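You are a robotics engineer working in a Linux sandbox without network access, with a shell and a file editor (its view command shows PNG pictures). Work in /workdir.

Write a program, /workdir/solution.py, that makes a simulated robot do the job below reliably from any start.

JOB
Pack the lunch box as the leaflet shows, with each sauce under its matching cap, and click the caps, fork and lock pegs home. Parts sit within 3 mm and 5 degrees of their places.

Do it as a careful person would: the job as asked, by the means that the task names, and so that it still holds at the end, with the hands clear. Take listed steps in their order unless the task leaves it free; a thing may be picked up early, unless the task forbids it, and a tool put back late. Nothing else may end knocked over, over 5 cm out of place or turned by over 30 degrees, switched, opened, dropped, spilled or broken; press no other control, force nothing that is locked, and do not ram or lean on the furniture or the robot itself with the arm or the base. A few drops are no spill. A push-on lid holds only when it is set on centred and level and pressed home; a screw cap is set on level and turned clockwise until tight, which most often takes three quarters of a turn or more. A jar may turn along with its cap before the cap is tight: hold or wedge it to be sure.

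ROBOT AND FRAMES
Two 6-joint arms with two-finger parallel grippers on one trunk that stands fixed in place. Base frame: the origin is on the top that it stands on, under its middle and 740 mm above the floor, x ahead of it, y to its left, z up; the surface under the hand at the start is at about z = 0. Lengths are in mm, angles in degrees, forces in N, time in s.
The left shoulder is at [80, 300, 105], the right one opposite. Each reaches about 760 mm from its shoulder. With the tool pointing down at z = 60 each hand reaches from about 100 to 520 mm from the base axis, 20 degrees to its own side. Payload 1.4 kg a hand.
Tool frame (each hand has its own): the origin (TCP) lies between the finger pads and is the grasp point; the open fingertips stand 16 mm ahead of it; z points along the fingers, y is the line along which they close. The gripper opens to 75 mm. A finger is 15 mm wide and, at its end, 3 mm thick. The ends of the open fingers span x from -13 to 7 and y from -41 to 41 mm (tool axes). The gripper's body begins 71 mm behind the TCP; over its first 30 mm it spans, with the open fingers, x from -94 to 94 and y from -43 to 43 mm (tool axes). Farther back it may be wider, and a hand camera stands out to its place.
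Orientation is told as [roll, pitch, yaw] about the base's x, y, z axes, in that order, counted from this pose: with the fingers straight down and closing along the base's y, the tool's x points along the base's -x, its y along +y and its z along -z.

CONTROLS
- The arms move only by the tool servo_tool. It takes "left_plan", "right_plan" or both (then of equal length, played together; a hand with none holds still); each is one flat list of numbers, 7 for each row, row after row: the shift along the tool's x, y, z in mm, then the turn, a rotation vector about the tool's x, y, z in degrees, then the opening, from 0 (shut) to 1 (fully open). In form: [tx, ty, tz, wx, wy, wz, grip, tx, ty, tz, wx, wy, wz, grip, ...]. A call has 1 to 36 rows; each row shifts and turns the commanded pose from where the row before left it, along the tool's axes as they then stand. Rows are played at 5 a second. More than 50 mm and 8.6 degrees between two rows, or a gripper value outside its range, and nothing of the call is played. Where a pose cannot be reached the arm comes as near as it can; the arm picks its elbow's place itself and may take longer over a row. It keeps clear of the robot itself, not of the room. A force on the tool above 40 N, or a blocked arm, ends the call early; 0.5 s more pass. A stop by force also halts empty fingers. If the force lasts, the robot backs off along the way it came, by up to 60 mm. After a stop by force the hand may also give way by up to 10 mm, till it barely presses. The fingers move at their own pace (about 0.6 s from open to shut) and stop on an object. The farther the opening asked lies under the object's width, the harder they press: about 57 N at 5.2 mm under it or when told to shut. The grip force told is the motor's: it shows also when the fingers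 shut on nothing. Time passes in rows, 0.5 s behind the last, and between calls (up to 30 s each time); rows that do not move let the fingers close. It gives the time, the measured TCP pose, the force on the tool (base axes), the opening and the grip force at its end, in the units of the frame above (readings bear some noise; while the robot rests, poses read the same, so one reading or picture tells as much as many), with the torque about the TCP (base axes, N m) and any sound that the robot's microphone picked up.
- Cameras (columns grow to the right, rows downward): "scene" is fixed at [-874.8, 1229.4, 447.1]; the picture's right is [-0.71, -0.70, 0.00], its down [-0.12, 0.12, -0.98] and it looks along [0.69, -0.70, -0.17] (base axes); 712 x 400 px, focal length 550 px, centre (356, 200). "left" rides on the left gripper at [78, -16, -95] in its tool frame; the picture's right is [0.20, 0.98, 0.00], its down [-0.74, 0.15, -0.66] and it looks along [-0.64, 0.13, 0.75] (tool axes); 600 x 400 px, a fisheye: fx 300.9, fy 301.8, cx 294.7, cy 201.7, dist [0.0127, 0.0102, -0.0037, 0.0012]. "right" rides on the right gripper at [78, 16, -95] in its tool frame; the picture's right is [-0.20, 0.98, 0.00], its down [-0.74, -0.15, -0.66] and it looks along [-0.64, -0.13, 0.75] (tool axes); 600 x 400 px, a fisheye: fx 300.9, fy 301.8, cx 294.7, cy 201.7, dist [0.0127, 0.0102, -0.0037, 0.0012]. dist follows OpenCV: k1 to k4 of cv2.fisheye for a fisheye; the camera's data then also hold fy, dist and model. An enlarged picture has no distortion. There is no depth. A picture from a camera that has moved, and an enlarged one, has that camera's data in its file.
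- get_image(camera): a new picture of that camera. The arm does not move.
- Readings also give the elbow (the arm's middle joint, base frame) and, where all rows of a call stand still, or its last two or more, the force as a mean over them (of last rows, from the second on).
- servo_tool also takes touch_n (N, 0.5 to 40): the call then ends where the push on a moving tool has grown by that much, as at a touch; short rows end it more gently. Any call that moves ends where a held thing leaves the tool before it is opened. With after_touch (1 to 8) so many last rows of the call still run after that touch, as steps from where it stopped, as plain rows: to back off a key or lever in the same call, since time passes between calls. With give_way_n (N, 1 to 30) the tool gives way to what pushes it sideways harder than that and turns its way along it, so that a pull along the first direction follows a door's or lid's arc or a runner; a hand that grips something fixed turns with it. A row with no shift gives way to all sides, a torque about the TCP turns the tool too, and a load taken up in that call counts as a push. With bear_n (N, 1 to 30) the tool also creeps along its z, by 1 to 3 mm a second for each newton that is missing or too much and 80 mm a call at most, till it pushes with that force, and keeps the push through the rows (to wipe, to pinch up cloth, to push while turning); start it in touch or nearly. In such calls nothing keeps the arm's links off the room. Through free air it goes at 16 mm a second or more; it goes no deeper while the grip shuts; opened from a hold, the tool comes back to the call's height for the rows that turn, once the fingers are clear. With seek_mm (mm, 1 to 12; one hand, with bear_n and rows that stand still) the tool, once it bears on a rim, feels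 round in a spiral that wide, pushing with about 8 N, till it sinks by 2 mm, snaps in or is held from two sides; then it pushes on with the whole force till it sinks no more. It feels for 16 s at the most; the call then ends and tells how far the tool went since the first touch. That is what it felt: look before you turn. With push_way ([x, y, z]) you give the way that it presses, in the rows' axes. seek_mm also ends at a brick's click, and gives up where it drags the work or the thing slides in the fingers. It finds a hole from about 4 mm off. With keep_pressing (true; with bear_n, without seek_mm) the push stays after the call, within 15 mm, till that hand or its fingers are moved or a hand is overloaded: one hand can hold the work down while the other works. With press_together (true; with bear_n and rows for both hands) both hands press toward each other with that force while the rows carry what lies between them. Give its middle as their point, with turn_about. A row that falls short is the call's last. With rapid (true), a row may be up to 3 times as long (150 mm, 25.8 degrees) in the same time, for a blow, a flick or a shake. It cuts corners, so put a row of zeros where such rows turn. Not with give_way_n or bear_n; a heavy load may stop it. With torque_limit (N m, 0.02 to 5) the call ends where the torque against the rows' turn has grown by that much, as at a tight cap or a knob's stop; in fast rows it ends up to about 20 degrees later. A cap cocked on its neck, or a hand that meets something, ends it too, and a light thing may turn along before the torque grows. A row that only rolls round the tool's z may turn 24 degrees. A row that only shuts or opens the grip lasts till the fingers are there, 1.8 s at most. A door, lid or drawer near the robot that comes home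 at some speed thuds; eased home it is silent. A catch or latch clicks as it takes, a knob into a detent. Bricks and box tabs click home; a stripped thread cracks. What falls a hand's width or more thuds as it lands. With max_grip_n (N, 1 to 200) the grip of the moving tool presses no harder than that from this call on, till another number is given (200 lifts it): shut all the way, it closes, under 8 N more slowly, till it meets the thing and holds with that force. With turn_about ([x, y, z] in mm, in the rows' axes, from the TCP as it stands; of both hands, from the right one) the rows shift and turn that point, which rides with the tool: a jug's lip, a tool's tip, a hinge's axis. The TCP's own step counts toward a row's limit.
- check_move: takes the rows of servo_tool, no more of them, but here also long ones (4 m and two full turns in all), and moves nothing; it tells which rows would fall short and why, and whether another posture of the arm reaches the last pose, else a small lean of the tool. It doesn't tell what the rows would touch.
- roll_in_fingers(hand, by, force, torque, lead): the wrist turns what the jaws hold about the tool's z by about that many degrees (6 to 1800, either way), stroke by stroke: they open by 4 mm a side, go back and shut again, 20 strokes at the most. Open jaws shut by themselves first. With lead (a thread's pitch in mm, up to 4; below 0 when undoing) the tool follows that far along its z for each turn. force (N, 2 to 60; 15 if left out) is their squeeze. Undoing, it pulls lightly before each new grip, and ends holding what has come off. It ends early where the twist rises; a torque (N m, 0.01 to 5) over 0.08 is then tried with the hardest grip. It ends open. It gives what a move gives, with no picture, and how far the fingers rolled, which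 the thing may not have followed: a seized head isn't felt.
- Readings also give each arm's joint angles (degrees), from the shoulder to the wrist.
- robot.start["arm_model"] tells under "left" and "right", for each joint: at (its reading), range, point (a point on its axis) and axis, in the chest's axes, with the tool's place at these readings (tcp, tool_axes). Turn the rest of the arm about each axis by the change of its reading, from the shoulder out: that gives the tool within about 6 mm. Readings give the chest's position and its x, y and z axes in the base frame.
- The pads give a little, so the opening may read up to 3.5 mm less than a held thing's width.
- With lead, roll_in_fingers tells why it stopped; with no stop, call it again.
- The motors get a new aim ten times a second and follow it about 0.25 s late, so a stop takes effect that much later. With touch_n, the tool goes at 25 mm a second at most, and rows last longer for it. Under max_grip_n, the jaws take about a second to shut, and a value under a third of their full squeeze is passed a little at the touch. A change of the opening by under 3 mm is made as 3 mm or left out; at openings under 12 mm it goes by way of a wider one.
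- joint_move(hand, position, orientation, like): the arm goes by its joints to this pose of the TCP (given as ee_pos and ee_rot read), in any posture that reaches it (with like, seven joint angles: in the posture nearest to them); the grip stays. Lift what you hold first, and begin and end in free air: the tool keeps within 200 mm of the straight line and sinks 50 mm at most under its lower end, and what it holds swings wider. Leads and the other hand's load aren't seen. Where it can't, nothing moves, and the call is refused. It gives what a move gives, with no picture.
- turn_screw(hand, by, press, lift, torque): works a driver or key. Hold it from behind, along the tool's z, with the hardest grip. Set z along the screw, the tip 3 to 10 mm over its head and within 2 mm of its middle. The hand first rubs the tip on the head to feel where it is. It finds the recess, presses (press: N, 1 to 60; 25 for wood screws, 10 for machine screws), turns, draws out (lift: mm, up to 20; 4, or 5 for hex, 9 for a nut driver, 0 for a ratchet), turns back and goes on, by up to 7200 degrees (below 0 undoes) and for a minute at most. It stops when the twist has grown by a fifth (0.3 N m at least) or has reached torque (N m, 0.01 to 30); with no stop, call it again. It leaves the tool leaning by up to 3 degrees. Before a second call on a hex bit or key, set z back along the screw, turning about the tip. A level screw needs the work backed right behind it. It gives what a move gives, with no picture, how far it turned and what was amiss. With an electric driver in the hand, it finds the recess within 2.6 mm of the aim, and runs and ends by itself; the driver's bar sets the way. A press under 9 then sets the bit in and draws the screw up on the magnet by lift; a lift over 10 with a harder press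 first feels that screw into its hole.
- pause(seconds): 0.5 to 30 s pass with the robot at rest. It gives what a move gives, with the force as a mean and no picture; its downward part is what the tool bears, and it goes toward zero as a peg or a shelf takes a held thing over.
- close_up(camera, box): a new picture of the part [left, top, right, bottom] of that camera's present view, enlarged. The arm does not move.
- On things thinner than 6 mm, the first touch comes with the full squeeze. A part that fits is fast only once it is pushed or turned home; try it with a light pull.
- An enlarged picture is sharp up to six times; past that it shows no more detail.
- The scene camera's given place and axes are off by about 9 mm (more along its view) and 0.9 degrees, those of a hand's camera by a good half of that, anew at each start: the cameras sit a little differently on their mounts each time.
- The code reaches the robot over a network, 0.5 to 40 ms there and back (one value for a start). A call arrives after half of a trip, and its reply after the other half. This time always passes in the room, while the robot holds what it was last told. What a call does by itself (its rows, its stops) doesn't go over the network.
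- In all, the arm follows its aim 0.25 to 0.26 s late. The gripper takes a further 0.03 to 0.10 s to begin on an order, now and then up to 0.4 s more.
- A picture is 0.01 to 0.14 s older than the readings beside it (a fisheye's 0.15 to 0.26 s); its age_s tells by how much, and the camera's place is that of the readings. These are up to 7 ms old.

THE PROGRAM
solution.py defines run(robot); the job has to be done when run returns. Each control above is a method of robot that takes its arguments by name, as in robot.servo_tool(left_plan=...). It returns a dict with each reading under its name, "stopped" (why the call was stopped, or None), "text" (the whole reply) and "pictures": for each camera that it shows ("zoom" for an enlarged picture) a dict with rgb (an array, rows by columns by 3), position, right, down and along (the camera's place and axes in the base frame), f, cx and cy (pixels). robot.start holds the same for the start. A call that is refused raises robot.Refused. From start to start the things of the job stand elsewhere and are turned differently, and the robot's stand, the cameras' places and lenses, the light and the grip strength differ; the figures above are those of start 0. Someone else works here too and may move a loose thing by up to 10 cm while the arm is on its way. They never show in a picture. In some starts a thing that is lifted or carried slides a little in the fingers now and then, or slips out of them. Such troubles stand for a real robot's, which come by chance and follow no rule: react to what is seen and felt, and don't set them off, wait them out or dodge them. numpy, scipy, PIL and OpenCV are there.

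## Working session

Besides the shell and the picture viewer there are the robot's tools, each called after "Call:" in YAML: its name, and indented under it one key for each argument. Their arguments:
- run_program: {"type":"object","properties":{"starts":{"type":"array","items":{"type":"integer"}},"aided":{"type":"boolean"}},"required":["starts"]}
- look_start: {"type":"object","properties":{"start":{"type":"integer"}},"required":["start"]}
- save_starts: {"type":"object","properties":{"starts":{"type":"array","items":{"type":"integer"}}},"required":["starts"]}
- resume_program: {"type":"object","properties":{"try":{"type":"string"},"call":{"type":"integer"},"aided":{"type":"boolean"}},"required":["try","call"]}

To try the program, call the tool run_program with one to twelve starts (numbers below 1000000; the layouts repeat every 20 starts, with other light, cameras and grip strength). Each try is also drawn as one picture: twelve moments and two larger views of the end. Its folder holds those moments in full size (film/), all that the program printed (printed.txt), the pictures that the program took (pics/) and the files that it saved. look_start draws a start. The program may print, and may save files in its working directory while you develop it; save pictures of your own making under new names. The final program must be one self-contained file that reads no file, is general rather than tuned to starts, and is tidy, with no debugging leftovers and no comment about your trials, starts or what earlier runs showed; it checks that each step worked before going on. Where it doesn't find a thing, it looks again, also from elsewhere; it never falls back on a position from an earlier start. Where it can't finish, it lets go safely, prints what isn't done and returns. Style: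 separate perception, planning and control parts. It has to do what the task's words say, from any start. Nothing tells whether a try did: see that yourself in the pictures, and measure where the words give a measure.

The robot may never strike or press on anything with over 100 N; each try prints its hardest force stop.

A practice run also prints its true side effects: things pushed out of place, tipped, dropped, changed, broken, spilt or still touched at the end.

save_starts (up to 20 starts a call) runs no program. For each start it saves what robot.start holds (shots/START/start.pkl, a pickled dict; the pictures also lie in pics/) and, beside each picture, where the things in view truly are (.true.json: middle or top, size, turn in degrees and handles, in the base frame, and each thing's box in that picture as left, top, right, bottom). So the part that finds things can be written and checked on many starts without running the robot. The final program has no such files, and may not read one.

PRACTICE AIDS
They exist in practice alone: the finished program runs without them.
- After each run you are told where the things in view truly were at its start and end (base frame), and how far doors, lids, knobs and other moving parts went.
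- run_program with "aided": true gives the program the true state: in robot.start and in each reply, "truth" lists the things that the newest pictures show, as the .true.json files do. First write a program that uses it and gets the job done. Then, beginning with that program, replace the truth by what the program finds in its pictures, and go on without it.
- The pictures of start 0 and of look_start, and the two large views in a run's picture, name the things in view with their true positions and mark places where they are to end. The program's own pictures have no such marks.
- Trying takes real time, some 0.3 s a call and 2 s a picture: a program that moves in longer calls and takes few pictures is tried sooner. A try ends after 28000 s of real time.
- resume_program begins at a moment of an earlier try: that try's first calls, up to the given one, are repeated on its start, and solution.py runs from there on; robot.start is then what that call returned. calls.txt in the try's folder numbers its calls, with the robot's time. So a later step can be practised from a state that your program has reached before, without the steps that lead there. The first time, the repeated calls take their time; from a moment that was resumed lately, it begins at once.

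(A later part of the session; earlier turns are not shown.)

```bash
cd /workdir && cat src/g_job.py
```

```text
# ======================================================================================
# The job: looking for things
# ======================================================================================

NUDGED = (0.7, 0.7, 0, 0, 0, 0.4)  # doubt that the box gains when something is put into it
PUSHED = (6, 6, 0.3, 0.3, 0.3, 4)  # doubt about a resting thing that is not quite where it was
GRIPPED = (0.8, 0.4, 1, 0.5, 1.2, 0.5)  # doubt about a part in the fingers, in the tool's axes
PICKED_UP = (1.5, 0.4, 2.5, 1, 5, 1)  # the same after a fall
CARRIED = (0.3, 0.1, 0.3, 0.2, 0.5, 0.2)
SLID = (2, 0.3, 7, 0.3, 4, 0.3)
SEATED = (1, 1, 1, 1, 1, 1)  # doubt about a part that was let go in its seat
UNSEATED = (4, 4, 4, 5, 5, 4)
PROBES = [(0, 0), (0, 0), (2, 0), (-2, 0), (0, 1.5), (0, -1.5)]  # where to aim, in the tool's axes, after each miss


class Scout:
    """Moves the hands' cameras about until things are found. One arm at a time is at work."""

    def __init__(self, robot):
        self.world = World(robot.start)
        self.arms = {name: Arm(robot, self.world, name) for name in SIDES}
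        self.arm, self.box, self.just_found = self.arms["left"], self.world.add(BOX), None

    def use(self, name):
        """Gives the middle of the table to one arm; the other goes to its own side."""
        if self.arm.name != name:
            self.arm.park()
        self.arm = self.arms[name]

    def calibrate(self, arm):
        arm.park()
        for opening in (FULL_OPENING, 42, 14):
            arm.grip(opening, rest=3)
            self.world.see_fingers(arm.hand, arm.picture())

    def survey_box(self, colours):
        """Looks at the box from several sides, which also shows the arm's errors. Gives the rings' colours."""
        sightings = 0
        for count, (x, y) in enumerate([(310, 0), (300, 70), (300, -70), (380, 0), (230, 0), (310, 0), (310, 0)]):
            target = self.box.pose[:3, 3] + (0, 0, 40) if self.box.found else (x, y, 40)
            view = self.arm.view_of(target, 250, count)
            if self.observe(view, self.box, target, 220):
                sightings += 1
                colours = colours or self.world.read_marks(self.arm.hand, view, self.box)
            if sightings >= 3 and colours:
                break
        return colours

    def survey(self, parts):
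        """Looks over the arm's side of the table until its tray and the parts are found."""
        tray, hand = self.world.add(TRAY), self.arm.hand
        for thing in [tray] + parts:
            thing.local = flat_pose(320, 300 * hand.side, 0)
        for count, (x, y) in enumerate([(-45, 0), (10, -30), (-50, 40), (-70, -50), (40, 40), (0, -110), (0, 110)]):
            middle = tray.pose[:3, 3]
            view = self.arm.view_of(middle + (x, y * hand.side, 20), 260, int(count > 1))
            for thing in [tray] + parts:
                if thing.found:
                    seen = self.world.see(hand, view, thing)
                    thing.found = seen.good() or seen.in_view < 2 * thing.shape.radius
                if not thing.found:
                    on_tray = tray.found and count < 3
                    self.world.search(hand, view, thing, tray.pose[:3, 3] if on_tray else middle, 260 - 60 * on_tray, on_tray)
            if count and all(thing.found for thing in [tray] + parts):
                break
        self.world.holders += [(part.kind.holder, part.pose) for part in parts if part.found and part.kind.holder]

    def observe(self, view, thing, middle=None, radius=135):
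        """Updates a resting thing from a picture, searching for it if it has been moved."""
        if thing.found and self.world.see(self.arm.hand, view, thing, (PUSHED, pose(thing.middle))).good():
            return True
        return not thing.handled and self.world.search(self.arm.hand, view, thing, thing.middle if middle is None else middle, radius)

    def pinpoint(self, thing, fit):
        """Checks where a thing seems to lie in a first shot by two more from close by, and takes that for its pose."""
        shots = list(fit.shots)
        for count, distance in enumerate((210, 170)):
            shots.insert(0, self.world.shot(self.arm.hand, self.arm.view_of(fit.middle, distance, count + 1), thing))
        fit = self.world.locate(thing, shots, fit.middle, 25)
        if fit and len(fit.sightings) > 1 and fit.merit > 0:
            self.world.adopt(self.arm.hand, thing, fit)
            if thing.middle[2] > 8 and outside(self.box.shape, self.box.pose, thing.middle[:2]) == 0:
                thing.attach(self.box)
        return thing.found

    def find(self, thing):
        """Looks for a lost thing where it last was, and then all around."""
        last, ruled_out = np.r_[thing.middle[:2], 25], []
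        around = [np.array([x, y, 25]) for x in (210, 380) for y in range(-420, 421, 140)]
        for target in [last, last] + sorted(around, key=lambda place: np.linalg.norm(place - last)):
            if not self.arm.load and target[1] * self.arm.hand.side < -90:
                self.use("left" if target[1] > 0 else "right")
            view = self.arm.view_of(target, 250)
            if not self.observe(view, thing, target, 200) and thing is not self.box:
                self.world.see(self.arm.hand, view, self.box, (PUSHED,))
                fit = self.world.locate(thing, [self.world.shot(self.arm.hand, view, thing)], target, 160, ruled_out)
                ruled_out = [fit] if fit and not self.pinpoint(thing, fit) else []
            if thing.found:
                self.just_found = thing
                return
        raise Stuck(f"the {thing.name} was not found")


# ======================================================================================
# The job: handling things
# ======================================================================================


class Handler(Scout):
    """Takes, puts down, puts in and presses home, by sight."""

    def approach(self, thing, hold, opening):
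        """Brings the fingers to just over a hold on a thing, looking on the way."""
        arm, planned, trusted, self.just_found = self.arm, thing.pose, self.just_found is thing, None
        arm.travel(above(planned @ hold, 45))
        if not self.observe(arm.picture(), thing) and not trusted:
            thing.lose()
        if thing.found and not apart(planned, thing.pose, 15, 10):
            arm.opening = opening
            arm.glide(above(thing.pose @ hold, 24), 10, 3)
            self.observe(arm.picture(), thing)
        if not thing.found or apart(planned, thing.pose, 15, 10):
            raise Trouble(f"the {thing.name} is not where it was")
        arm.settle(above(thing.pose @ hold, 20), 1.0)
        arm.glide(above(thing.pose @ hold, 5), 8, 1)

    def reach_round(self, thing, hold, opening, shallow=False):
        """Brings the open fingers to a hold; in a shallow one their tips come to rest on the thing."""
        self.approach(thing, hold, opening)
        if shallow:
            self.arm.settle(above(thing.pose @ hold, 4), 0.7, 3)
            self.arm.glide(above(thing.pose @ hold, -2.5), 3, 2, free=False)
        else:
            self.arm.glide(thing.pose @ hold, 4, 1)
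            self.arm.settle(thing.pose @ hold, 0.8, 3)

    def drag(self, hold, opening, path):
        """Pinches the box and slides it along the path."""
        arm, box = self.arm, self.box
        self.reach_round(box, hold, opening)
        arm.grip(0, 40)
        start = box.pose
        hold = inverse(start) @ arm.pose
        try:
            arm.follow(lifted(np.r_[start[None], path] @ hold, 4), 14, 1, free=False)
            arm.glide(path[-1] @ hold, 6, 2, free=False)
            arm.glide(arm.pose, rest=1, free=False)
        finally:
            there = arm.pose @ inverse(hold)
            box.reset(None, flat_pose(*there[:2, 3], 0, yaw_of(there)), (5, 5, 0.2, 0.1, 0.1, 3))
            arm.grip(opening)
        arm.back_off()
        if not self.observe(arm.picture(), box):
            box.lose()
            self.find(box)

    def check_hold(self, step):
        if not (step.part.held and -9 < self.arm.hand.opening - step.grasp.width < 5 and self.arm.holds()):
            step.part.lose()
            raise Trouble(f"the {step.part.name} is not in the fingers")

    def take(self, step):
        """Closes the fingers on the part."""
        part = step.part
        step.grasp, step.spot = plan_pick(self.world, step)
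        self.use(step.grasp.hand.name)
        arm, hold = self.arm, step.grasp.holds[0]
        self.reach_round(part, hold, step.grasp.width + 12, step.grasp.shallow)
        miss = six_of(inverse(hold @ PAD) @ inverse(part.pose) @ arm.pose @ PAD)
        if np.linalg.norm(miss[:3]) > 4:
            part.lose()
            raise Trouble(f"the fingers did not get round the {part.name}")
        for opening in (step.width + 2, step.shut, step.shut - 3.5) if step.shut else (0,):
            if opening >= step.shut or not arm.holds():
                arm.grip(opening, step.squeeze)
        miss *= (not step.grasp.shallow) * np.array((1, 0, 1, 0, 0, 0)) + (0, 0, 0, 0, 1, 0)
        part.reset(arm.hand.tool, inverse(hold @ PAD @ pose_of(miss) @ inverse(PAD)), np.zeros(6))
        part.loosen(PICKED_UP if part.handled else GRIPPED, arm.pose @ PAD)
        part.handled, step.clicked = True, False
        self.check_hold(step)

    def pick(self, step):
        self.take(step)
        self.arm.glide(lifted(self.arm.pose, 25), 8, 0, free=False)
        self.check_hold(step)

    def put_down(self, step):
        """Sets the held part on its spot and lets go."""
        arm, part = self.arm, step.part
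        arm.travel(lifted(step.spot @ inverse(part.local), 30))
        self.check_hold(step)
        self.world.see(arm.hand, arm.picture(), part, (SLID, arm.pose @ PAD))
        goal = step.spot @ inverse(part.local)
        arm.settle(lifted(goal, 10), 1.0, point=part.local)
        arm.glide(lifted(goal, -2 if step.shut else -5), 4, 2, free=False)
        arm.glide(arm.pose, rest=1, free=False)
        arm.grip(step.grasp.width + 12)
        part.lose()
        arm.back_off()

    def watch(self, step, repeated=False):
        """Looks at the held part and at what it goes onto."""
        self.check_hold(step)
        arm, part, before = self.arm, step.part, self.box.pose
        view = arm.picture()
        if not repeated:
            part.loosen(CARRIED, arm.pose @ PAD)
        self.world.see(arm.hand, view, part, (SLID, arm.pose @ PAD), repeated)
        seen = self.world.see(arm.hand, view, self.box, (PUSHED,))
        if step.host is not self.box:
            seen = max(seen, self.world.see(arm.hand, view, step.host), key=Match.good)
        if not seen.good() and seen.in_view > 80 and not self.observe(view, self.box):
            self.box.lose()
        if not self.box.found or apart(before, self.box.pose, 8, 5):
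            raise Trouble("the box is not where it was")

    def lower(self, step, rise):
        self.arm.sink(step.tool(rise), step.guide + 1 - rise)

    def align(self, step, rise):
        """Brings the held part to so far above its goal, by sight."""
        self.lower(step, rise)
        for _ in range(3):
            self.arm.send([], 2)
            self.watch(step, repeated=True)
            if np.linalg.norm(step.offset()[:2]) < 0.8 and np.abs(step.offset()[3:5]).max() < 1.2:
                return
            self.arm.settle(step.tool(rise), 0.6, 4, step.part.local)

    def push_home(self, step, point):
        """Presses harder and harder through a point that the tool carries, until the part clicks."""
        arm, lowest = self.arm, self.arm.pose[2, 3] - step.proud - 5
        for share in (0.5, 0.9, 1.3, 1.6, 1.9):
            if not arm.clicks and arm.pose[2, 3] > lowest:
                arm.press(np.array([0, 0, -share * step.push]), point)

    def let_go(self, step, rise=0):
        """Leaves the held part in its seat; one that can be pushed home in the fingers is pushed first."""
        arm, part = self.arm, step.part
        if step.pushed_in_fingers:
            self.push_home(step, part.local)
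        arm.glide(arm.pose, rest=1, free=False)
        arm.grip(step.grasp.width + 6)
        doubt = np.multiply(SEATED, (1, 1, 1 + rise / 2, 1, 1 + rise / 8, bool(step.kind.period)))
        part.reset(step.host, step.nearest_seat(), doubt)
        self.box.loosen(NUDGED)
        arm.back_off()
        step.clicked = bool(step.push and arm.clicks)

    def place(self, step):
        arm, part = self.arm, step.part
        (step.goal,), (rise,), _ = rate_places(self.world, step, step.grasp.only(inverse(part.local)))
        beside = (inverse(step.host.pose) @ step.tool(0))[:2, :2] @ PROBES[step.misses % len(PROBES)]
        step.goal, seat = pose((*beside, 0)) @ step.goal, (step.host.pose @ step.seat)[:3, 3]
        clear = headroom(self.world.obstacles(), seat) - seat[2]
        arm.travel(step.tool(clear))
        self.watch(step)
        arm.settle(step.tool(clear - 6), 1.0, point=part.local)
        self.align(step, step.guide + 4)
        arm.clicks, highest = 0, max(step.proud, rise + 4)
        self.lower(step, rise - 2)
        if step.offset()[2] > highest:
            self.box.loosen(NUDGED)
            self.watch(step)
        if step.offset()[2] > highest:
            step.misses += 1
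            raise Trouble(f"the {part.name} does not go in")
        self.let_go(step, rise)

    def tamp(self, step):
        """Presses on the part's top with shut fingertips."""
        arm, tips = self.arm, pose((0, 0, 16))
        hold = plan_tamp(self.world, step, arm.hand)
        self.approach(step.part, hold, 0)
        arm.clicks = 0
        arm.glide(step.part.pose @ hold, 4, 1, free=False)
        if step.push:
            self.push_home(step, tips)
        else:
            arm.sink(step.host.pose @ step.nearest_seat() @ hold)
            arm.press(np.array([0, 0, -5.0]), tips)
        step.part.reset(step.host, step.nearest_seat(), np.multiply(SEATED, (1, 1, 3, 2, 2, bool(step.kind.period))))
        self.box.loosen(NUDGED)
        arm.back_off()
        step.clicked = bool(step.push and arm.clicks)

    def inspect(self, step):
        """Looks at a part in its seat, from other sides if need be. False if it is not seen there."""
        arm = self.arm
        arm.view_yaws.insert(0, yaw_of(arm.pose @ DOWN))
        for count in range(3):
            view = arm.view_of(step.part.middle, 190, count) if count else arm.picture()
            self.observe(view, self.box)
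            if self.world.see(arm.hand, view, step.part, (UNSEATED,)).good():
                return True
        return False

    def is_home(self, step, seen=False):
        """Whether the part sits in its place; if it stands proud or has not clicked, it is pressed first."""
        for attempt in range(3):
            if not (seen and not attempt or self.inspect(step) or step.clicked):
                step.part.lose()
                return False
            beside, above, turned = step.error()
            if step.clicked or beside < 2.6 and above < 2.6 and turned < 6 and (not step.push or attempt == 2):
                return True
            if not step.over_seat() or step.shut or attempt == 2:
                return False
            if step.pushed_in_fingers:
                self.take(step)
                self.arm.clicks = 0
                self.let_go(step)
            else:
                self.tamp(step)


# ======================================================================================
# The job: the whole
# ======================================================================================


class Packer(Handler):
    """Finds the things, brings the box within reach of both arms and works through the leaflet."""

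    def __init__(self, robot):
        super().__init__(robot)
        self.steps, self.done, self.berth = [], [], None

    @property
    def todo(self):
        return [step for step in self.steps if step not in self.done]

    def prepare(self):
        colours = None
        for arm in self.arms.values():
            self.calibrate(arm)
        for name in SIDES:
            self.use(name)
            colours = self.survey_box(colours)
        if not colours:
            raise Stuck("the open box with its marked rings was not found")
        self.steps, things = leaflet_steps(colours), {BOX: self.box, CLOSED_BOX: self.box}
        for step in self.steps:
            step.part, step.host = self.world.add(step.kind), things[step.onto]
            things[step.kind] = step.part
        for name in reversed(SIDES):
            self.use(name)
            self.survey(sorted((step.part for step in self.steps if step.hand == name), key=lambda part: -part.shape.radius))

    def bring_box(self, step):
        """Slides the box to where the steps that are left can be done, unless it stands there."""
        if self.berth is not None and not apart(self.berth, self.box.pose, 14, 7) and not lies_flat(step):
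            return
        goal = plan_box_pose(self.world, self.box, self.steps, [step] if lies_flat(step) else self.todo)
        hands = [arm.hand for arm in self.arms.values() if not arm.load]
        for _ in range(7):
            if not apart(goal, self.box.pose, 14, 7):
                break
            plan = plan_drag(self.world, hands, self.box, plan_box_path(self.world, self.box, goal))
            if plan is None:
                break
            self.use(plan[0])
            self.drag(*plan[1:])
        self.berth = None if lies_flat(step) else self.box.pose

    def advance(self, step):
        """Takes the part one move nearer to its place. True once it is home."""
        part = step.part
        for thing in (self.box, part):
            if not thing.found:
                self.find(thing)
        if not (part.held and step.grasp.shallow):
            self.bring_box(step)
        if not part.held:
            if self.just_found is part and step.over_seat():
                self.use(step.hand)
                part.attach(step.host)
                return self.is_home(step, seen=True)
            self.pick(step)
        self.use(step.grasp.hand.name)
        if step.spot is not None:
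            self.put_down(step)
            return False
        self.place(step)
        return self.is_home(step)

    def carry_out(self, step):
        for _ in range(16):
            try:
                if self.advance(step):
                    self.done.append(step)
                    return
            except Trouble as trouble:
                self.arm.recover(trouble)
        raise Stuck(f"the {step.part.name} could not be put in its place")

    def close_box(self):
        """From now on the box, its lid and all that is in it are one thing."""
        self.box.kind = CLOSED_BOX
        for step in self.done:
            step.part.found = False

    def review(self):
        """Looks over the uppermost parts once more. Those that are not in their places count as not done."""
        covered = (ICE_PACK, *POTS.values())
        for step in [step for step in self.done if step.part.found and step.kind not in covered]:
            if not self.inspect(step):
                step.part.lose()
                self.done.remove(step)

    def work(self):
        reviews = 0
        while self.todo:
            step = self.todo[0]
            self.carry_out(step)
            if step.kind is LID:
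                self.close_box()
            elif (not self.todo or self.todo[0].kind is LID) and reviews < 5:
                self.review()
                reviews += 1

    def finish(self):
        """Puts down what is still held and takes the hands clear."""
        for step in self.steps:
            if step.part.held:
                with suppress(Trouble):
                    self.use(step.grasp.hand.name)
                    step.spot = plan_put_down(self.world, step.part, step.grasp.only(inverse(step.part.local)))
                    if step.spot is not None:
                        self.put_down(step)
        with suppress(Trouble):
            self.arm.park()


def run(robot):
    packer = Packer(robot)
    try:
        packer.prepare()
        packer.work()
        print("The lunch box is packed.")
    except (Stuck, Trouble) as reason:
        print(f"Stopped: {reason}. Not done: {', '.join(step.kind.name for step in packer.todo) or 'the whole job'}.")
    packer.finish()
```

```bash
cd /workdir && cat src/e_plan.py
```

```text
# ======================================================================================
# Planning: the leaflet
# ======================================================================================

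PAD = pose((0, 0, 10))  # the middle of the pads' contact, in the tool's axes
LEANS = (0, 6, 12, 18, -6)  # of the tool about its closing line; above zero the camera sinks


@dataclass(eq=False)
class Grasp:
    """Ways for one hand to hold a part that is so wide between the fingers."""
    hand: Hand
    holds: np.ndarray  # poses of the tool in the part's axes
    width: float
    rises: tuple = (0,)  # how far above its seat the part may be let go; none if it must be taken anew for that
    shallow: bool = False  # whether the fingertips rest on the part

    def only(self, hold):
        return replace(self, holds=hold[None])


@dataclass(eq=False)
class Step:
    """How one part is held and where the leaflet puts it."""
    kind: Kind
    hand: str
    grip: tuple  # where the pads take it, in its own axes
    width: float
    squeeze: float
    onto: Kind
    seat: np.ndarray  # its final pose, in the axes of what it goes onto
    guide: float  # how far above its seat it first comes between guides
    push: float = 0.0  # the force that clicks it home
    proud: float = 3.5  # how far above its seat it may come to rest before it is let go or pushed
    shut: float = 0.0  # the opening asked to hold it; a soft thing is squeezed no further
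    tilts: tuple = (0,)  # turns about its length at which it may be set down
    part: Thing = None
    host: Thing = None
    grasp: Grasp = None  # how it was last taken
    spot: np.ndarray = None  # where it is to be put down for another grasp, if anywhere
    goal: np.ndarray = None  # the pose, like seat, that it is brought to
    misses: int = 0
    clicked: bool = False

    @property
    def pushed_in_fingers(self):
        return 0 < 2 * self.push < self.squeeze

    def tool(self, rise):
        """The tool's pose at which the held part is so far above its goal."""
        return lifted(self.host.pose @ self.goal @ inverse(self.part.local), rise)

    def offset(self):
        """How the part is shifted and turned from its goal, in the host's axes."""
        there = inverse(self.host.pose) @ self.part.pose
        return np.r_[there[:3, 3] - self.goal[:3, 3], turn_of(there[:3, :3] @ self.goal[:3, :3].T)]

    def nearest_seat(self):
        """The seat, with the part the same way round as it is now."""
        there = inverse(self.host.pose) @ self.part.pose
        return max(self.seat @ spins(self.kind), key=lambda seat: np.trace(inverse(seat) @ there))

    def error(self):
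        """How far the part is beside and above its seat, and how far it is turned or tilted."""
        miss = six_of(inverse(self.host.pose @ self.nearest_seat()) @ self.part.pose)
        return np.linalg.norm(miss[:2]), miss[2], np.linalg.norm(miss[3:6 if self.kind.period else 5])

    def over_seat(self):
        """Whether a push from above is all that the part may still need."""
        beside, above, turned = self.error()
        return beside < 3 and above < max(self.proud, self.guide - 10) + 2 and turned < 15


def leaflet_steps(ring_colours):
    """The leaflet's steps in order, for a box whose three rings are marked with these colours."""
    steps = [Step(ICE_PACK, "left", (0, 0, 12), 30, 25, BOX, flat_pose(0, 42, 4), 6, tilts=(0, 4, 7)),
             Step(WRAP, "left", (0, 0, 16), 36, 5, BOX, flat_pose(0, 42, 20), 2, shut=31.3, tilts=(0, 4, 7)),
             Step(LONG_DIVIDER, "left", (0, 0, 45), 12, 30, BOX, flat_pose(0, 5, 4), 62, proud=20),
             Step(SHORT_DIVIDER, "left", (0, 0, 45), 12, 30, BOX, flat_pose(53, -34.5, 4, 90), 62, proud=20)]
    steps += [Step(POTS[colour], "left", (0, 0, 33), 36, 18, BOX, flat_pose(*ring, 4), 10)
              for colour, ring in zip(ring_colours, POT_RINGS)]
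    steps += [Step(CAPS[colour], "right", (0, 0, 8.5), 41, 15, POTS[colour], flat_pose(0, 0, 36), 8, 15, 4.5)
              for colour in ring_colours]
    steps += [Step(SHAKER, "left", (0, 0, 41), 21, 15, BOX, flat_pose(75, -36, 4), 12),
              Step(LID, "right", (0, 4, 20), 14, 50, BOX, LID_SEAT, 7),
              Step(FORK, "right", (-7.7, 0, 11), 12, 30, CLOSED_BOX, flat_pose(7.7, -42, 75.3), 4, 15, 4.5)]
    return steps + [Step(PEG, "left", (0, 0, 24.5), 18, 50, CLOSED_BOX, flat_pose(0, y, 56), 14.8, 15, 12.5) for y in (88, -88)]


def spins(kind):
    """The turns about its upright axis that leave a thing of this kind the same."""
    return np.array([flat_pose(0, 0, 0, yaw) for yaw in np.arange(0, 360, kind.period or 15)])


def holds_at(grip, yaws, leans):
    """Tool poses that take a thing at the point grip, in the thing's axes."""
    return np.array([pose(grip, turn((0, 0, yaw)) @ turn((0, -lean, 0))) @ DOWN @ inverse(PAD)
                     for lean in leans for yaw in yaws])


def usual_grasp(step, hand):
    return Grasp(hand, holds_at(step.grip, (0, 180) if step.kind.period == 360 else (0,), LEANS), step.width)


def awkward_grasp(step, hand):
    """Holds for a part that has fallen."""
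    if step.kind in DIVIDERS:  # by the ends of the handle, which stands out from the plate
        leans = np.array([-90, -50, -45, -40, 40, 45, 50, 90])
        out = np.sign(leans) * (1.8 + 6 * np.abs(np.sin(np.radians(leans))) + 4.7 * np.cos(np.radians(leans)))
        holds = [holds_at((0, -y, 43), (90,), (lean,))[0] for lean, y in zip(leans, out)]
        return Grasp(hand, np.array(holds), 29.5, (0, 18, 24, 30, 36), shallow=True)
    if step.kind.period:
        return Grasp(hand, holds_at(step.grip, (0, 180), (-35, -20, 28, 40)), step.width, ())
    leans = [sign * lean for sign in BOTH for lean in (20, 30, 40, 45, 50, 60, 75, 90, 110, 130, 135, 140, 160, 180)]
    middle = step.kind.shape.mark[1] if step.kind is PEG else step.kind.shape.height / 2
    heights = middle + (step.grip[2] - middle) * np.clip(1.6 * np.cos(np.radians(leans)), -1, 1)
    return Grasp(hand, np.array([holds_at((0, 0, z), (0,), (lean,))[0] for lean, z in zip(leans, heights)]), step.width, ())


# ======================================================================================
# Planning: taking and placing
# ======================================================================================

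MAST = (Shape([lathe([(65, 0), (65, 600)])]), np.eye(4))
TABLE = (Shape([block(-900, 900, -900, 900, -200, 0)]), np.eye(4))
FRONT_EDGE = 470  # the leaflet stands beyond this x
UNFIT, BEST = -9.0, 1.44  # the range of merits


def body_margin(hand, tools):
    """How far the fingers and the camera stay from the robot's mast and the arm's own foot."""
    points = np.c_[(0, 0, 10, 1), (-80, 0, -50, 1), camera_mount(hand.side)[:, 3]]
    tip, heel, camera = np.moveaxis((inverse(hand.root) @ tools @ points)[..., :3, :], -1, 0)
    foot = shoulder(hand.side)
    gaps = [(tip[..., :2], 106), (heel[..., :2], 92), (camera[..., :2], 48), (tip[..., :2] - foot[:2], 140), (camera - foot, 95)]
    return np.min([np.linalg.norm(gap, axis=-1) - least for gap, least in gaps], axis=0)


def reach_margin(hand, tools):
    """By about how many degrees the joints stay inside their ranges, and the arm off the robot, at each tool pose."""
    angles = hand.angles_for(tools)
    margins = np.minimum(angles - JOINT_RANGE[:, 0], JOINT_RANGE[:, 1] - angles)
    margins[..., 2] = np.minimum(margins[..., 2], angles[..., 2] - 25)
    return np.minimum(np.nan_to_num(margins.min(-1), nan=-90), 0.5 * body_margin(hand, tools))


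def clearance(points, frames, obstacles, enough=6.0):
    """How far the points stay from the obstacles, (shape, pose) each, for each pose that carries them."""
    poses, span = frames.reshape(-1, 4, 4), np.linalg.norm(points, axis=1).max()
    least = np.full(len(poses), enough)
    for shape, frame in obstacles:
        close = np.nonzero(outside(shape, frame, poses[:, :2, 3]) < span + enough)[0]
        for some in np.array_split(close, len(close) // 500 + 1):
            relative = inverse(frame) @ poses[some]
            cloud = points @ np.swapaxes(relative[:, :3, :3], 1, 2) + relative[:, None, :3, 3]
            owner, point = np.nonzero(cloud[..., 2] < shape.height + enough)
            cloud = cloud[owner, point]
            for solid in shape.bulk:
                near = ((cloud > solid.corners.min(0) - enough) & (cloud < solid.corners.max(0) + enough)).all(-1)
                np.minimum.at(least, some[owner[near]], solid.distance(cloud[near]))
    return least.reshape(frames.shape[:-2])


def headroom(obstacles, place=None):
    """A height at which things pass over the obstacles, or over those near a place."""
    return 14 + max([50] + [extent(shape.corners, frame)[1] for shape, frame in obstacles
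                            if place is None or outside(shape, frame, place[:2]) < 90])


def rate(hand, tools, lift, room):
    """Rates tool poses by reach, there and lifted, and by the room for the hand; below zero they will not do."""
    margin = np.minimum(reach_margin(hand, tools), reach_margin(hand, lifted(tools, lift)))
    by_reach, by_room = np.minimum((margin - 2) / 10, 1.2), np.minimum((room + 1) / 5, 1.2)
    front = (tools[..., 0, :] @ np.c_[(-94, 0, -53, 1), (100, 0, -104, 1), (-85, 0, -166, 1)]).max(-1)
    return np.minimum(by_reach, by_room) + 0.1 * (by_reach + by_room) - 0.005 * (front - FRONT_EDGE).clip(0)


def weaker(one, other):
    """The merit of two things that both have to work."""
    return np.minimum(one, other) + 0.075 * (np.maximum(one, other) - BEST)


def rate_picks(world, part, frame, grasp):
    """For each hold on a part at this pose: the best spin of the part to take it at, and the merit of that."""
    obstacles, variants = world.obstacles(part) + [TABLE], spins(part.kind)
    tools = frame @ variants @ grasp.holds[:, None]
    room = clearance(hand_points(grasp.width + 12), tools, obstacles)
    merits = rate(grasp.hand, tools, max(headroom(obstacles, frame[:3, 3]) - frame[2, 3], 45), room)
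    merits -= 3 * (tools[..., 2, 2] + 0.55).clip(0) + 0.5 * np.abs(tools[..., 2, 1])
    return variants[merits.argmax(1)], merits.max(1)


def goals_for(step, grasp):
    """The poses in the host's axes that the part may be brought to, how far above them it is let go, and what that costs."""
    half = np.abs(step.kind.shape.corners[:, 1]).max() * (step.kind is not WRAP)
    options = [(step.seat @ pose((0, 0, half * np.sin(np.radians(tilt))), turn((tilt, 0, 0))) @ spin, rise, 0.01 * (tilt + rise))
               for tilt in step.tilts for spin in spins(step.kind) for rise in grasp.rises]
    goals, rises, costs = (np.array(column) for column in zip(*options))
    return goals, np.array([lifted(goal, rise) for goal, rise in zip(goals, rises)]), costs


def rate_places(world, step, grasp):
    """For each hold: the best goal for the part, how far above that it is let go, and the merit."""
    goals, releases, costs = goals_for(step, grasp)
    obstacles, seat = world.obstacles(step.part), (step.host.pose @ step.seat)[:3, 3]
    tools = step.host.pose @ releases @ grasp.holds[:, None]
    room = clearance(hand_points(grasp.width + 5), tools, obstacles)
    merits = rate(grasp.hand, tools, headroom(obstacles, seat) - seat[2] - min(grasp.rises), room) - costs
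    best = merits.argmax(1)
    return goals[best], (releases - goals)[best, 2, 3], merits.max(1)


def free_spots(world, part):
    """Poses at which the part can rest clear of everything, one array for each way of resting."""
    kind, obstacles = part.kind, world.obstacles(part) + [MAST]
    places = np.mgrid[150:411:26, -416:417:26].reshape(2, -1).T
    places = level(places, world.floor(places))
    pitches = (0,) if kind.period else (0, 90) if kind.hollow or tilt_of(part.pose) > 20 else (0,)
    for pitch in pitches:
        rest = resting(kind.shape, turn((90, 0, 0) if kind in DIVIDERS else (0, pitch, 0)))
        low, high = carry(rest, kind.shape.corners).min(0) - 6, carry(rest, kind.shape.corners).max(0) + 6
        plot = np.mgrid[low[0]:high[0] + 1:(high - low)[0] // 10 * 1j + 1j, low[1]:high[1] + 1:(high - low)[1] // 10 * 1j + 1j]
        plot = np.concatenate([level(plot.reshape(2, -1).T, z) for z in (7, 60)])
        yaws = range(0, 360, 15) if kind.period or pitch else (0,)
        frames = np.array([flat_pose(*place, yaw) for place in places for yaw in yaws])
        frames = frames[clearance(plot, frames, obstacles) >= 6]
        if len(frames):
            yield frames[np.random.default_rng(0).permutation(len(frames))[:900]] @ rest


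def rate_spots(world, part, spots, grasp):
    """The merit of each hold at each of these poses of the part, which differ only in place and yaw."""
    relative = spins(part.kind) @ grasp.holds[:, None]
    points, tools = hand_points(grasp.width + 12), spots[0] @ relative
    above_floor = extent(points, tools)[0] - extent(part.kind.shape.corners, spots[0])[0]
    hold, spin = np.nonzero((np.abs(tools[..., 2, 1]) < 0.1) & (above_floor > 0) & (tools[..., 2, 2] < -0.55))
    tools = spots[:, None] @ relative[hold, spin]
    spot, way = np.nonzero(rate(grasp.hand, tools, 70, 6) > 0.3)
    room = np.minimum(clearance(points, tools[spot, way], world.obstacles(part)), above_floor[hold, spin][way])
    merits = np.full((len(spots), len(grasp.holds)), UNFIT)
    np.maximum.at(merits, (spot, hold[way]), rate(grasp.hand, tools[spot, way], 70, room))
    return merits


def plan_pick(world, step):
    """How to take the part, and the pose at which to put it down for another grasp first (or None)."""
    part = step.part
    grasps = [usual_grasp(step, world.hands[step.hand])]
    for widened in (False, True):
        if widened:
            grasps = [make(step, hand) for make in (usual_grasp, awkward_grasp) for hand in world.hands.values()]
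        ways = [grasp.only(hold) for grasp in grasps for hold in grasp.holds]
        turned, picks = map(np.concatenate, zip(*[rate_picks(world, part, part.pose, grasp) for grasp in grasps]))
        onward = np.concatenate([rate_places(world, step, grasp)[2] if grasp.rises else np.full(len(grasp.holds), UNFIT)
                                 for grasp in grasps])
        merits = weaker(picks, onward) - 0.15 * np.abs([way.holds[0, 2, 0] for way in ways])
        options = [(merits.max(), merits.argmax(), None)]
        if merits.max() > 0.3:
            break
    else:
        options += plan_regrasps(world, part, grasps, picks, onward)
    merit, best, spot = max(options, key=lambda option: option[0])
    if merit < -0.7:
        raise Stuck(f"the {part.name} lies where the fingers cannot take it")
    way = ways[best]
    if spot is not None:
        spot = spot @ rate_picks(world, part, spot, way)[0][0] @ inverse(turned[best])
    return way.only(turned[best] @ way.holds[0]), spot


def plan_regrasps(world, part, grasps, picks, onward):
    """The best (merit, hold, first spot) for putting the part down once, twice and so on, on its way to its seat."""
    groups, options = list(free_spots(world, part)), []
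    if groups:
        spots = np.concatenate(groups)
        there = np.block([[rate_spots(world, part, group, grasp) for grasp in grasps] for group in groups])
        for count in range(1, 5):
            via = weaker(there, weaker(there, onward).max(1)[:, None])
            onward = via.max(0)
            best = weaker(picks, onward).argmax()
            options.append((weaker(picks, onward)[best] - 0.12 * count, best, spots[via[:, best].argmax()]))
    return options


def plan_put_down(world, part, grasp):
    """Any pose at which the held part can be left, or None."""
    rated = [(rate_spots(world, part, spots, grasp)[:, 0], spots) for spots in free_spots(world, part)]
    options = [(merits.max(), spots[merits.argmax()]) for merits, spots in rated if merits.max() > 0]
    if options:
        spot = max(options, key=lambda option: option[0])[1]
        return spot @ rate_picks(world, part, spot, grasp)[0][0]
    return None


def plan_tamp(world, step, hand):
    """The tool's pose, in the part's axes, at which the shut fingertips touch the middle of its top."""
    holds = holds_at((*step.grip[:2], step.kind.shape.height + 6), range(0, 360, 15), LEANS)
    tools = step.part.pose @ holds
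    turns = np.abs([wrap(yaw_of(tool) - yaw_of(hand.tool.pose)) for tool in tools])
    merits = rate(hand, tools, 45, clearance(hand_points(0), tools, world.obstacles(step.part)))
    return holds[(merits - 0.5 * np.abs(holds[:, 2, 0]) - 0.001 * turns).argmax()]


# ======================================================================================
# Planning: where the box stands, and the arms' ways
# ======================================================================================


def box_is_clear(world, box, frames, gap=12.0):
    """Whether the box keeps clear of everything around it at each of these poses."""
    corners = rounded(-95, 95, -75, 75, 10)
    rim = level(np.r_[np.linspace(corners, np.roll(corners, 1, 0), 8).reshape(-1, 2), rounded(-15, 15, -99, 99, 0)], 8)
    around = [(thing.shape, thing.pose) for thing in world.others(box) if thing.parent is None] + [MAST]
    cloud = rim @ np.swapaxes(frames[:, :2, :3], 1, 2) + frames[:, None, :2, 3]
    inside = [outside(box.shape, np.eye(4), (np.linalg.inv(frames) @ there[:, 3])[:, :2]) == 0 for _, there in around]
    return np.all([outside(shape, there, cloud).min(1) > gap for shape, there in around], axis=0) & ~np.any(inside, axis=0)


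def rate_box_poses(world, steps, todo, frames):
    """For each pose of the box, the merit of the hardest of the steps to do."""
    placed, worst, total = {BOX: np.eye(4), CLOSED_BOX: np.eye(4)}, np.full(len(frames), np.inf), 0
    obstacles = [(BOX.shape, np.eye(4))]
    for step in steps:
        host = placed[step.onto]
        if step in todo:
            grasp = (awkward_grasp if lies_flat(step) else usual_grasp)(step, world.hands[step.hand])
            picks = rate_picks(world, step.part, step.part.pose, grasp)[1]
            if not step.part.found or step.part.handled:
                picks[:] = BEST
            _, releases, costs = goals_for(step, grasp)
            tools = host @ releases @ grasp.holds[:, None]
            room = clearance(hand_points(grasp.width + 5), tools, obstacles)
            hold, goal = np.nonzero(room >= min(room.max() - 2, 3))
            lift = headroom(obstacles) - (host @ step.seat)[2, 3]
            merits = rate(grasp.hand, frames[:, None] @ tools[hold, goal], lift, room[hold, goal]) - costs[goal]
            merits = np.minimum(merits, picks[hold]).max(1)
            worst, total = np.minimum(worst, merits), total + merits
        placed[step.kind] = host @ step.seat
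        obstacles.append((step.kind.shape, host @ step.seat))
    return worst + 0.3 * total / len(todo)


def lies_flat(step):
    """Whether the step's part is a divider that can only be taken by the ends of its handle."""
    return step.kind in DIVIDERS and step.part.found and tilt_of(step.part.pose) > 45


def plan_box_pose(world, box, steps, todo):
    """Where the box should stand for both arms to reach into it."""
    if rate_box_poses(world, steps, todo, box.pose[None])[0] > 0.9:
        return box.pose
    frames = np.array([flat_pose(x, y, 0, yaw) for x in range(190, 291, 20) for y in range(-80, 121, 20)
                       for yaw in range(0, 360, 15)])
    frames = frames[box_is_clear(world, box, frames, 18)]
    if not len(frames):
        return box.pose
    turns = np.abs([wrap(yaw_of(frame) - yaw_of(box.pose)) for frame in frames])
    return frames[(rate_box_poses(world, steps, todo, frames) - 0.0003 * turns).argmax()]


def slide(start, goal):
    """Poses on the table from start to goal, close together."""
    turned = wrap(yaw_of(goal) - yaw_of(start))
    count = int(max(np.linalg.norm(goal[:2, 3] - start[:2, 3]) / 10, abs(turned) / 4)) + 1
    return [flat_pose(*(start[:2, 3] + share * (goal[:2, 3] - start[:2, 3])), 0, yaw_of(start) + share * turned)
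            for share in np.linspace(0, 1, count + 1)[1:]]


def plan_box_path(world, box, goal):
    """A way for the box to its goal; it is turned at a place where there is room for that."""
    start, best = box.pose, None
    spots = [goal[:2, 3], start[:2, 3]] + [(x, y) for x in (210, 250, 290, 330) for y in range(-120, 121, 20)]
    for spot in spots:
        before, after = flat_pose(*spot, 0, yaw_of(start)), flat_pose(*spot, 0, yaw_of(goal))
        path = np.array(slide(start, before) + slide(before, after) + slide(after, goal))
        cost = len(path) + 30 * (~box_is_clear(world, box, path)).sum() + 0.05 * max(spot[0] - 250, 0)
        if best is None or cost < best[0]:
            best = cost, path
    return best[1]


def plan_drag(world, hands, box, path):
    """The hand, its hold on the box's wall or ear, its opening, and the part of the path that it can go."""
    grips = [((x, s * 73.5, 57), 0) for x in (-55, -35, 35, 60) for s in BOTH]
    grips += [((s * 93.5, y, 57), 90) for y in (-25, 35) for s in BOTH]
    grips, opening = ([((0, s * 91, 61), 90) for s in BOTH], 46) if box.kind is CLOSED_BOX else (grips, 24)
    chosen = np.concatenate([holds_at(grip, (yaw, yaw + 180), (0, 12)) for grip, yaw in grips])
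    room = clearance(hand_points(opening - 4), box.pose @ chosen, world.obstacles())
    options = []
    for hand in hands:
        tools = np.r_[box.pose[None], path][:, None] @ chosen
        margin = np.minimum(reach_margin(hand, tools), reach_margin(hand, lifted(tools, 40)))
        fine = (margin > 6) & (hand.side * tools[..., 1, 3] > -130)
        steps = np.cumprod(fine, axis=0).sum(0) - 1
        options += [(count + 0.1 * min(margin[:count + 1, i].min(), 20) + 0.5 * room[i], hand.name, chosen[i], opening, path[:count])
                    for i, count in enumerate(steps) if count > 0 and room[i] > 2]
    return max(options, key=lambda option: option[0])[1:] if options else None


def plan_view(hand, target, distance=230.0, avoid=()):
    """A tool pose from which the camera has target clear of the fingers, and not from the yaws to avoid."""
    aim = camera_mount(hand.side)[:3, 3] + np.array([-0.38, 0.1 * hand.side, 0.92]) * distance
    options = [(yaw, lean) for yaw in range(-180, 180, 15) for lean in (-10, 0, 10, 20, 30, 40)]
    tools = np.array([pose(target, turn((0, 0, yaw)) @ turn((0, -lean, 0))) @ DOWN @ pose(-aim) for yaw, lean in options])
    tools[:, 2, 3] = np.maximum(tools[:, 2, 3], 125)
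    yaws, leans = np.array(options).T
    reach = np.linalg.norm(tools[:, :2, 3] - shoulder(hand.side)[:2], axis=1)
    merits = np.minimum(reach_margin(hand, tools), 8) - 0.08 * np.abs(leans) - 0.2 * (170 - reach).clip(0)
    merits -= 0.02 * np.abs(np.nan_to_num(hand.angles_for(tools)[:, 5])) + 0.2 * (tools[:, 0, 3] - 400).clip(0)
    for yaw in avoid:
        merits -= 6 * (np.abs(wrap(yaws - yaw)) < 50)
    return tools[merits.argmax()], yaws[merits.argmax()]


def straight(start, goal, count):
    change = six_of(inverse(start) @ goal)
    return np.array([start @ pose_of(share * change) for share in np.linspace(0, 1, count + 1)[1:]])


def plan_travel(hand, goal, height, points):
    """Tool poses that raise these points of the tool to height as far as the arm can, swing over and come down on goal."""
    start, first, last = hand.tool.pose, hand.joints.angles, hand.angles_for(goal)
    if np.isnan(last).any():
        raise Trouble(f"the {hand.name} arm cannot reach")
    count = int(np.abs(last - first).max() / 2) + 2
    tools = np.array([hand.tool_at(angles) for angles in np.linspace(first, last, count)])
    lowest = np.linspace(start[2, 3], goal[2, 3], count)
    for tool, low in zip(tools, lowest):
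        tool[2, 3] = max(tool[2, 3] + height - extent(points, tool)[0], low)
        while tool[2, 3] > low and reach_margin(hand, tool) < 3:
            tool[2, 3] = max(tool[2, 3] - 3, low)
    return np.r_[straight(start, tools[0], 10), tools[1:], straight(tools[-1], goal, 10)]


def above(tool, distance):
    """The tool drawn back upward, square to its closing line."""
    way = (0, 0, 1) - tool[2, 1] * tool[:3, 1]
    return pose(distance * way / np.linalg.norm(way)) @ tool
```

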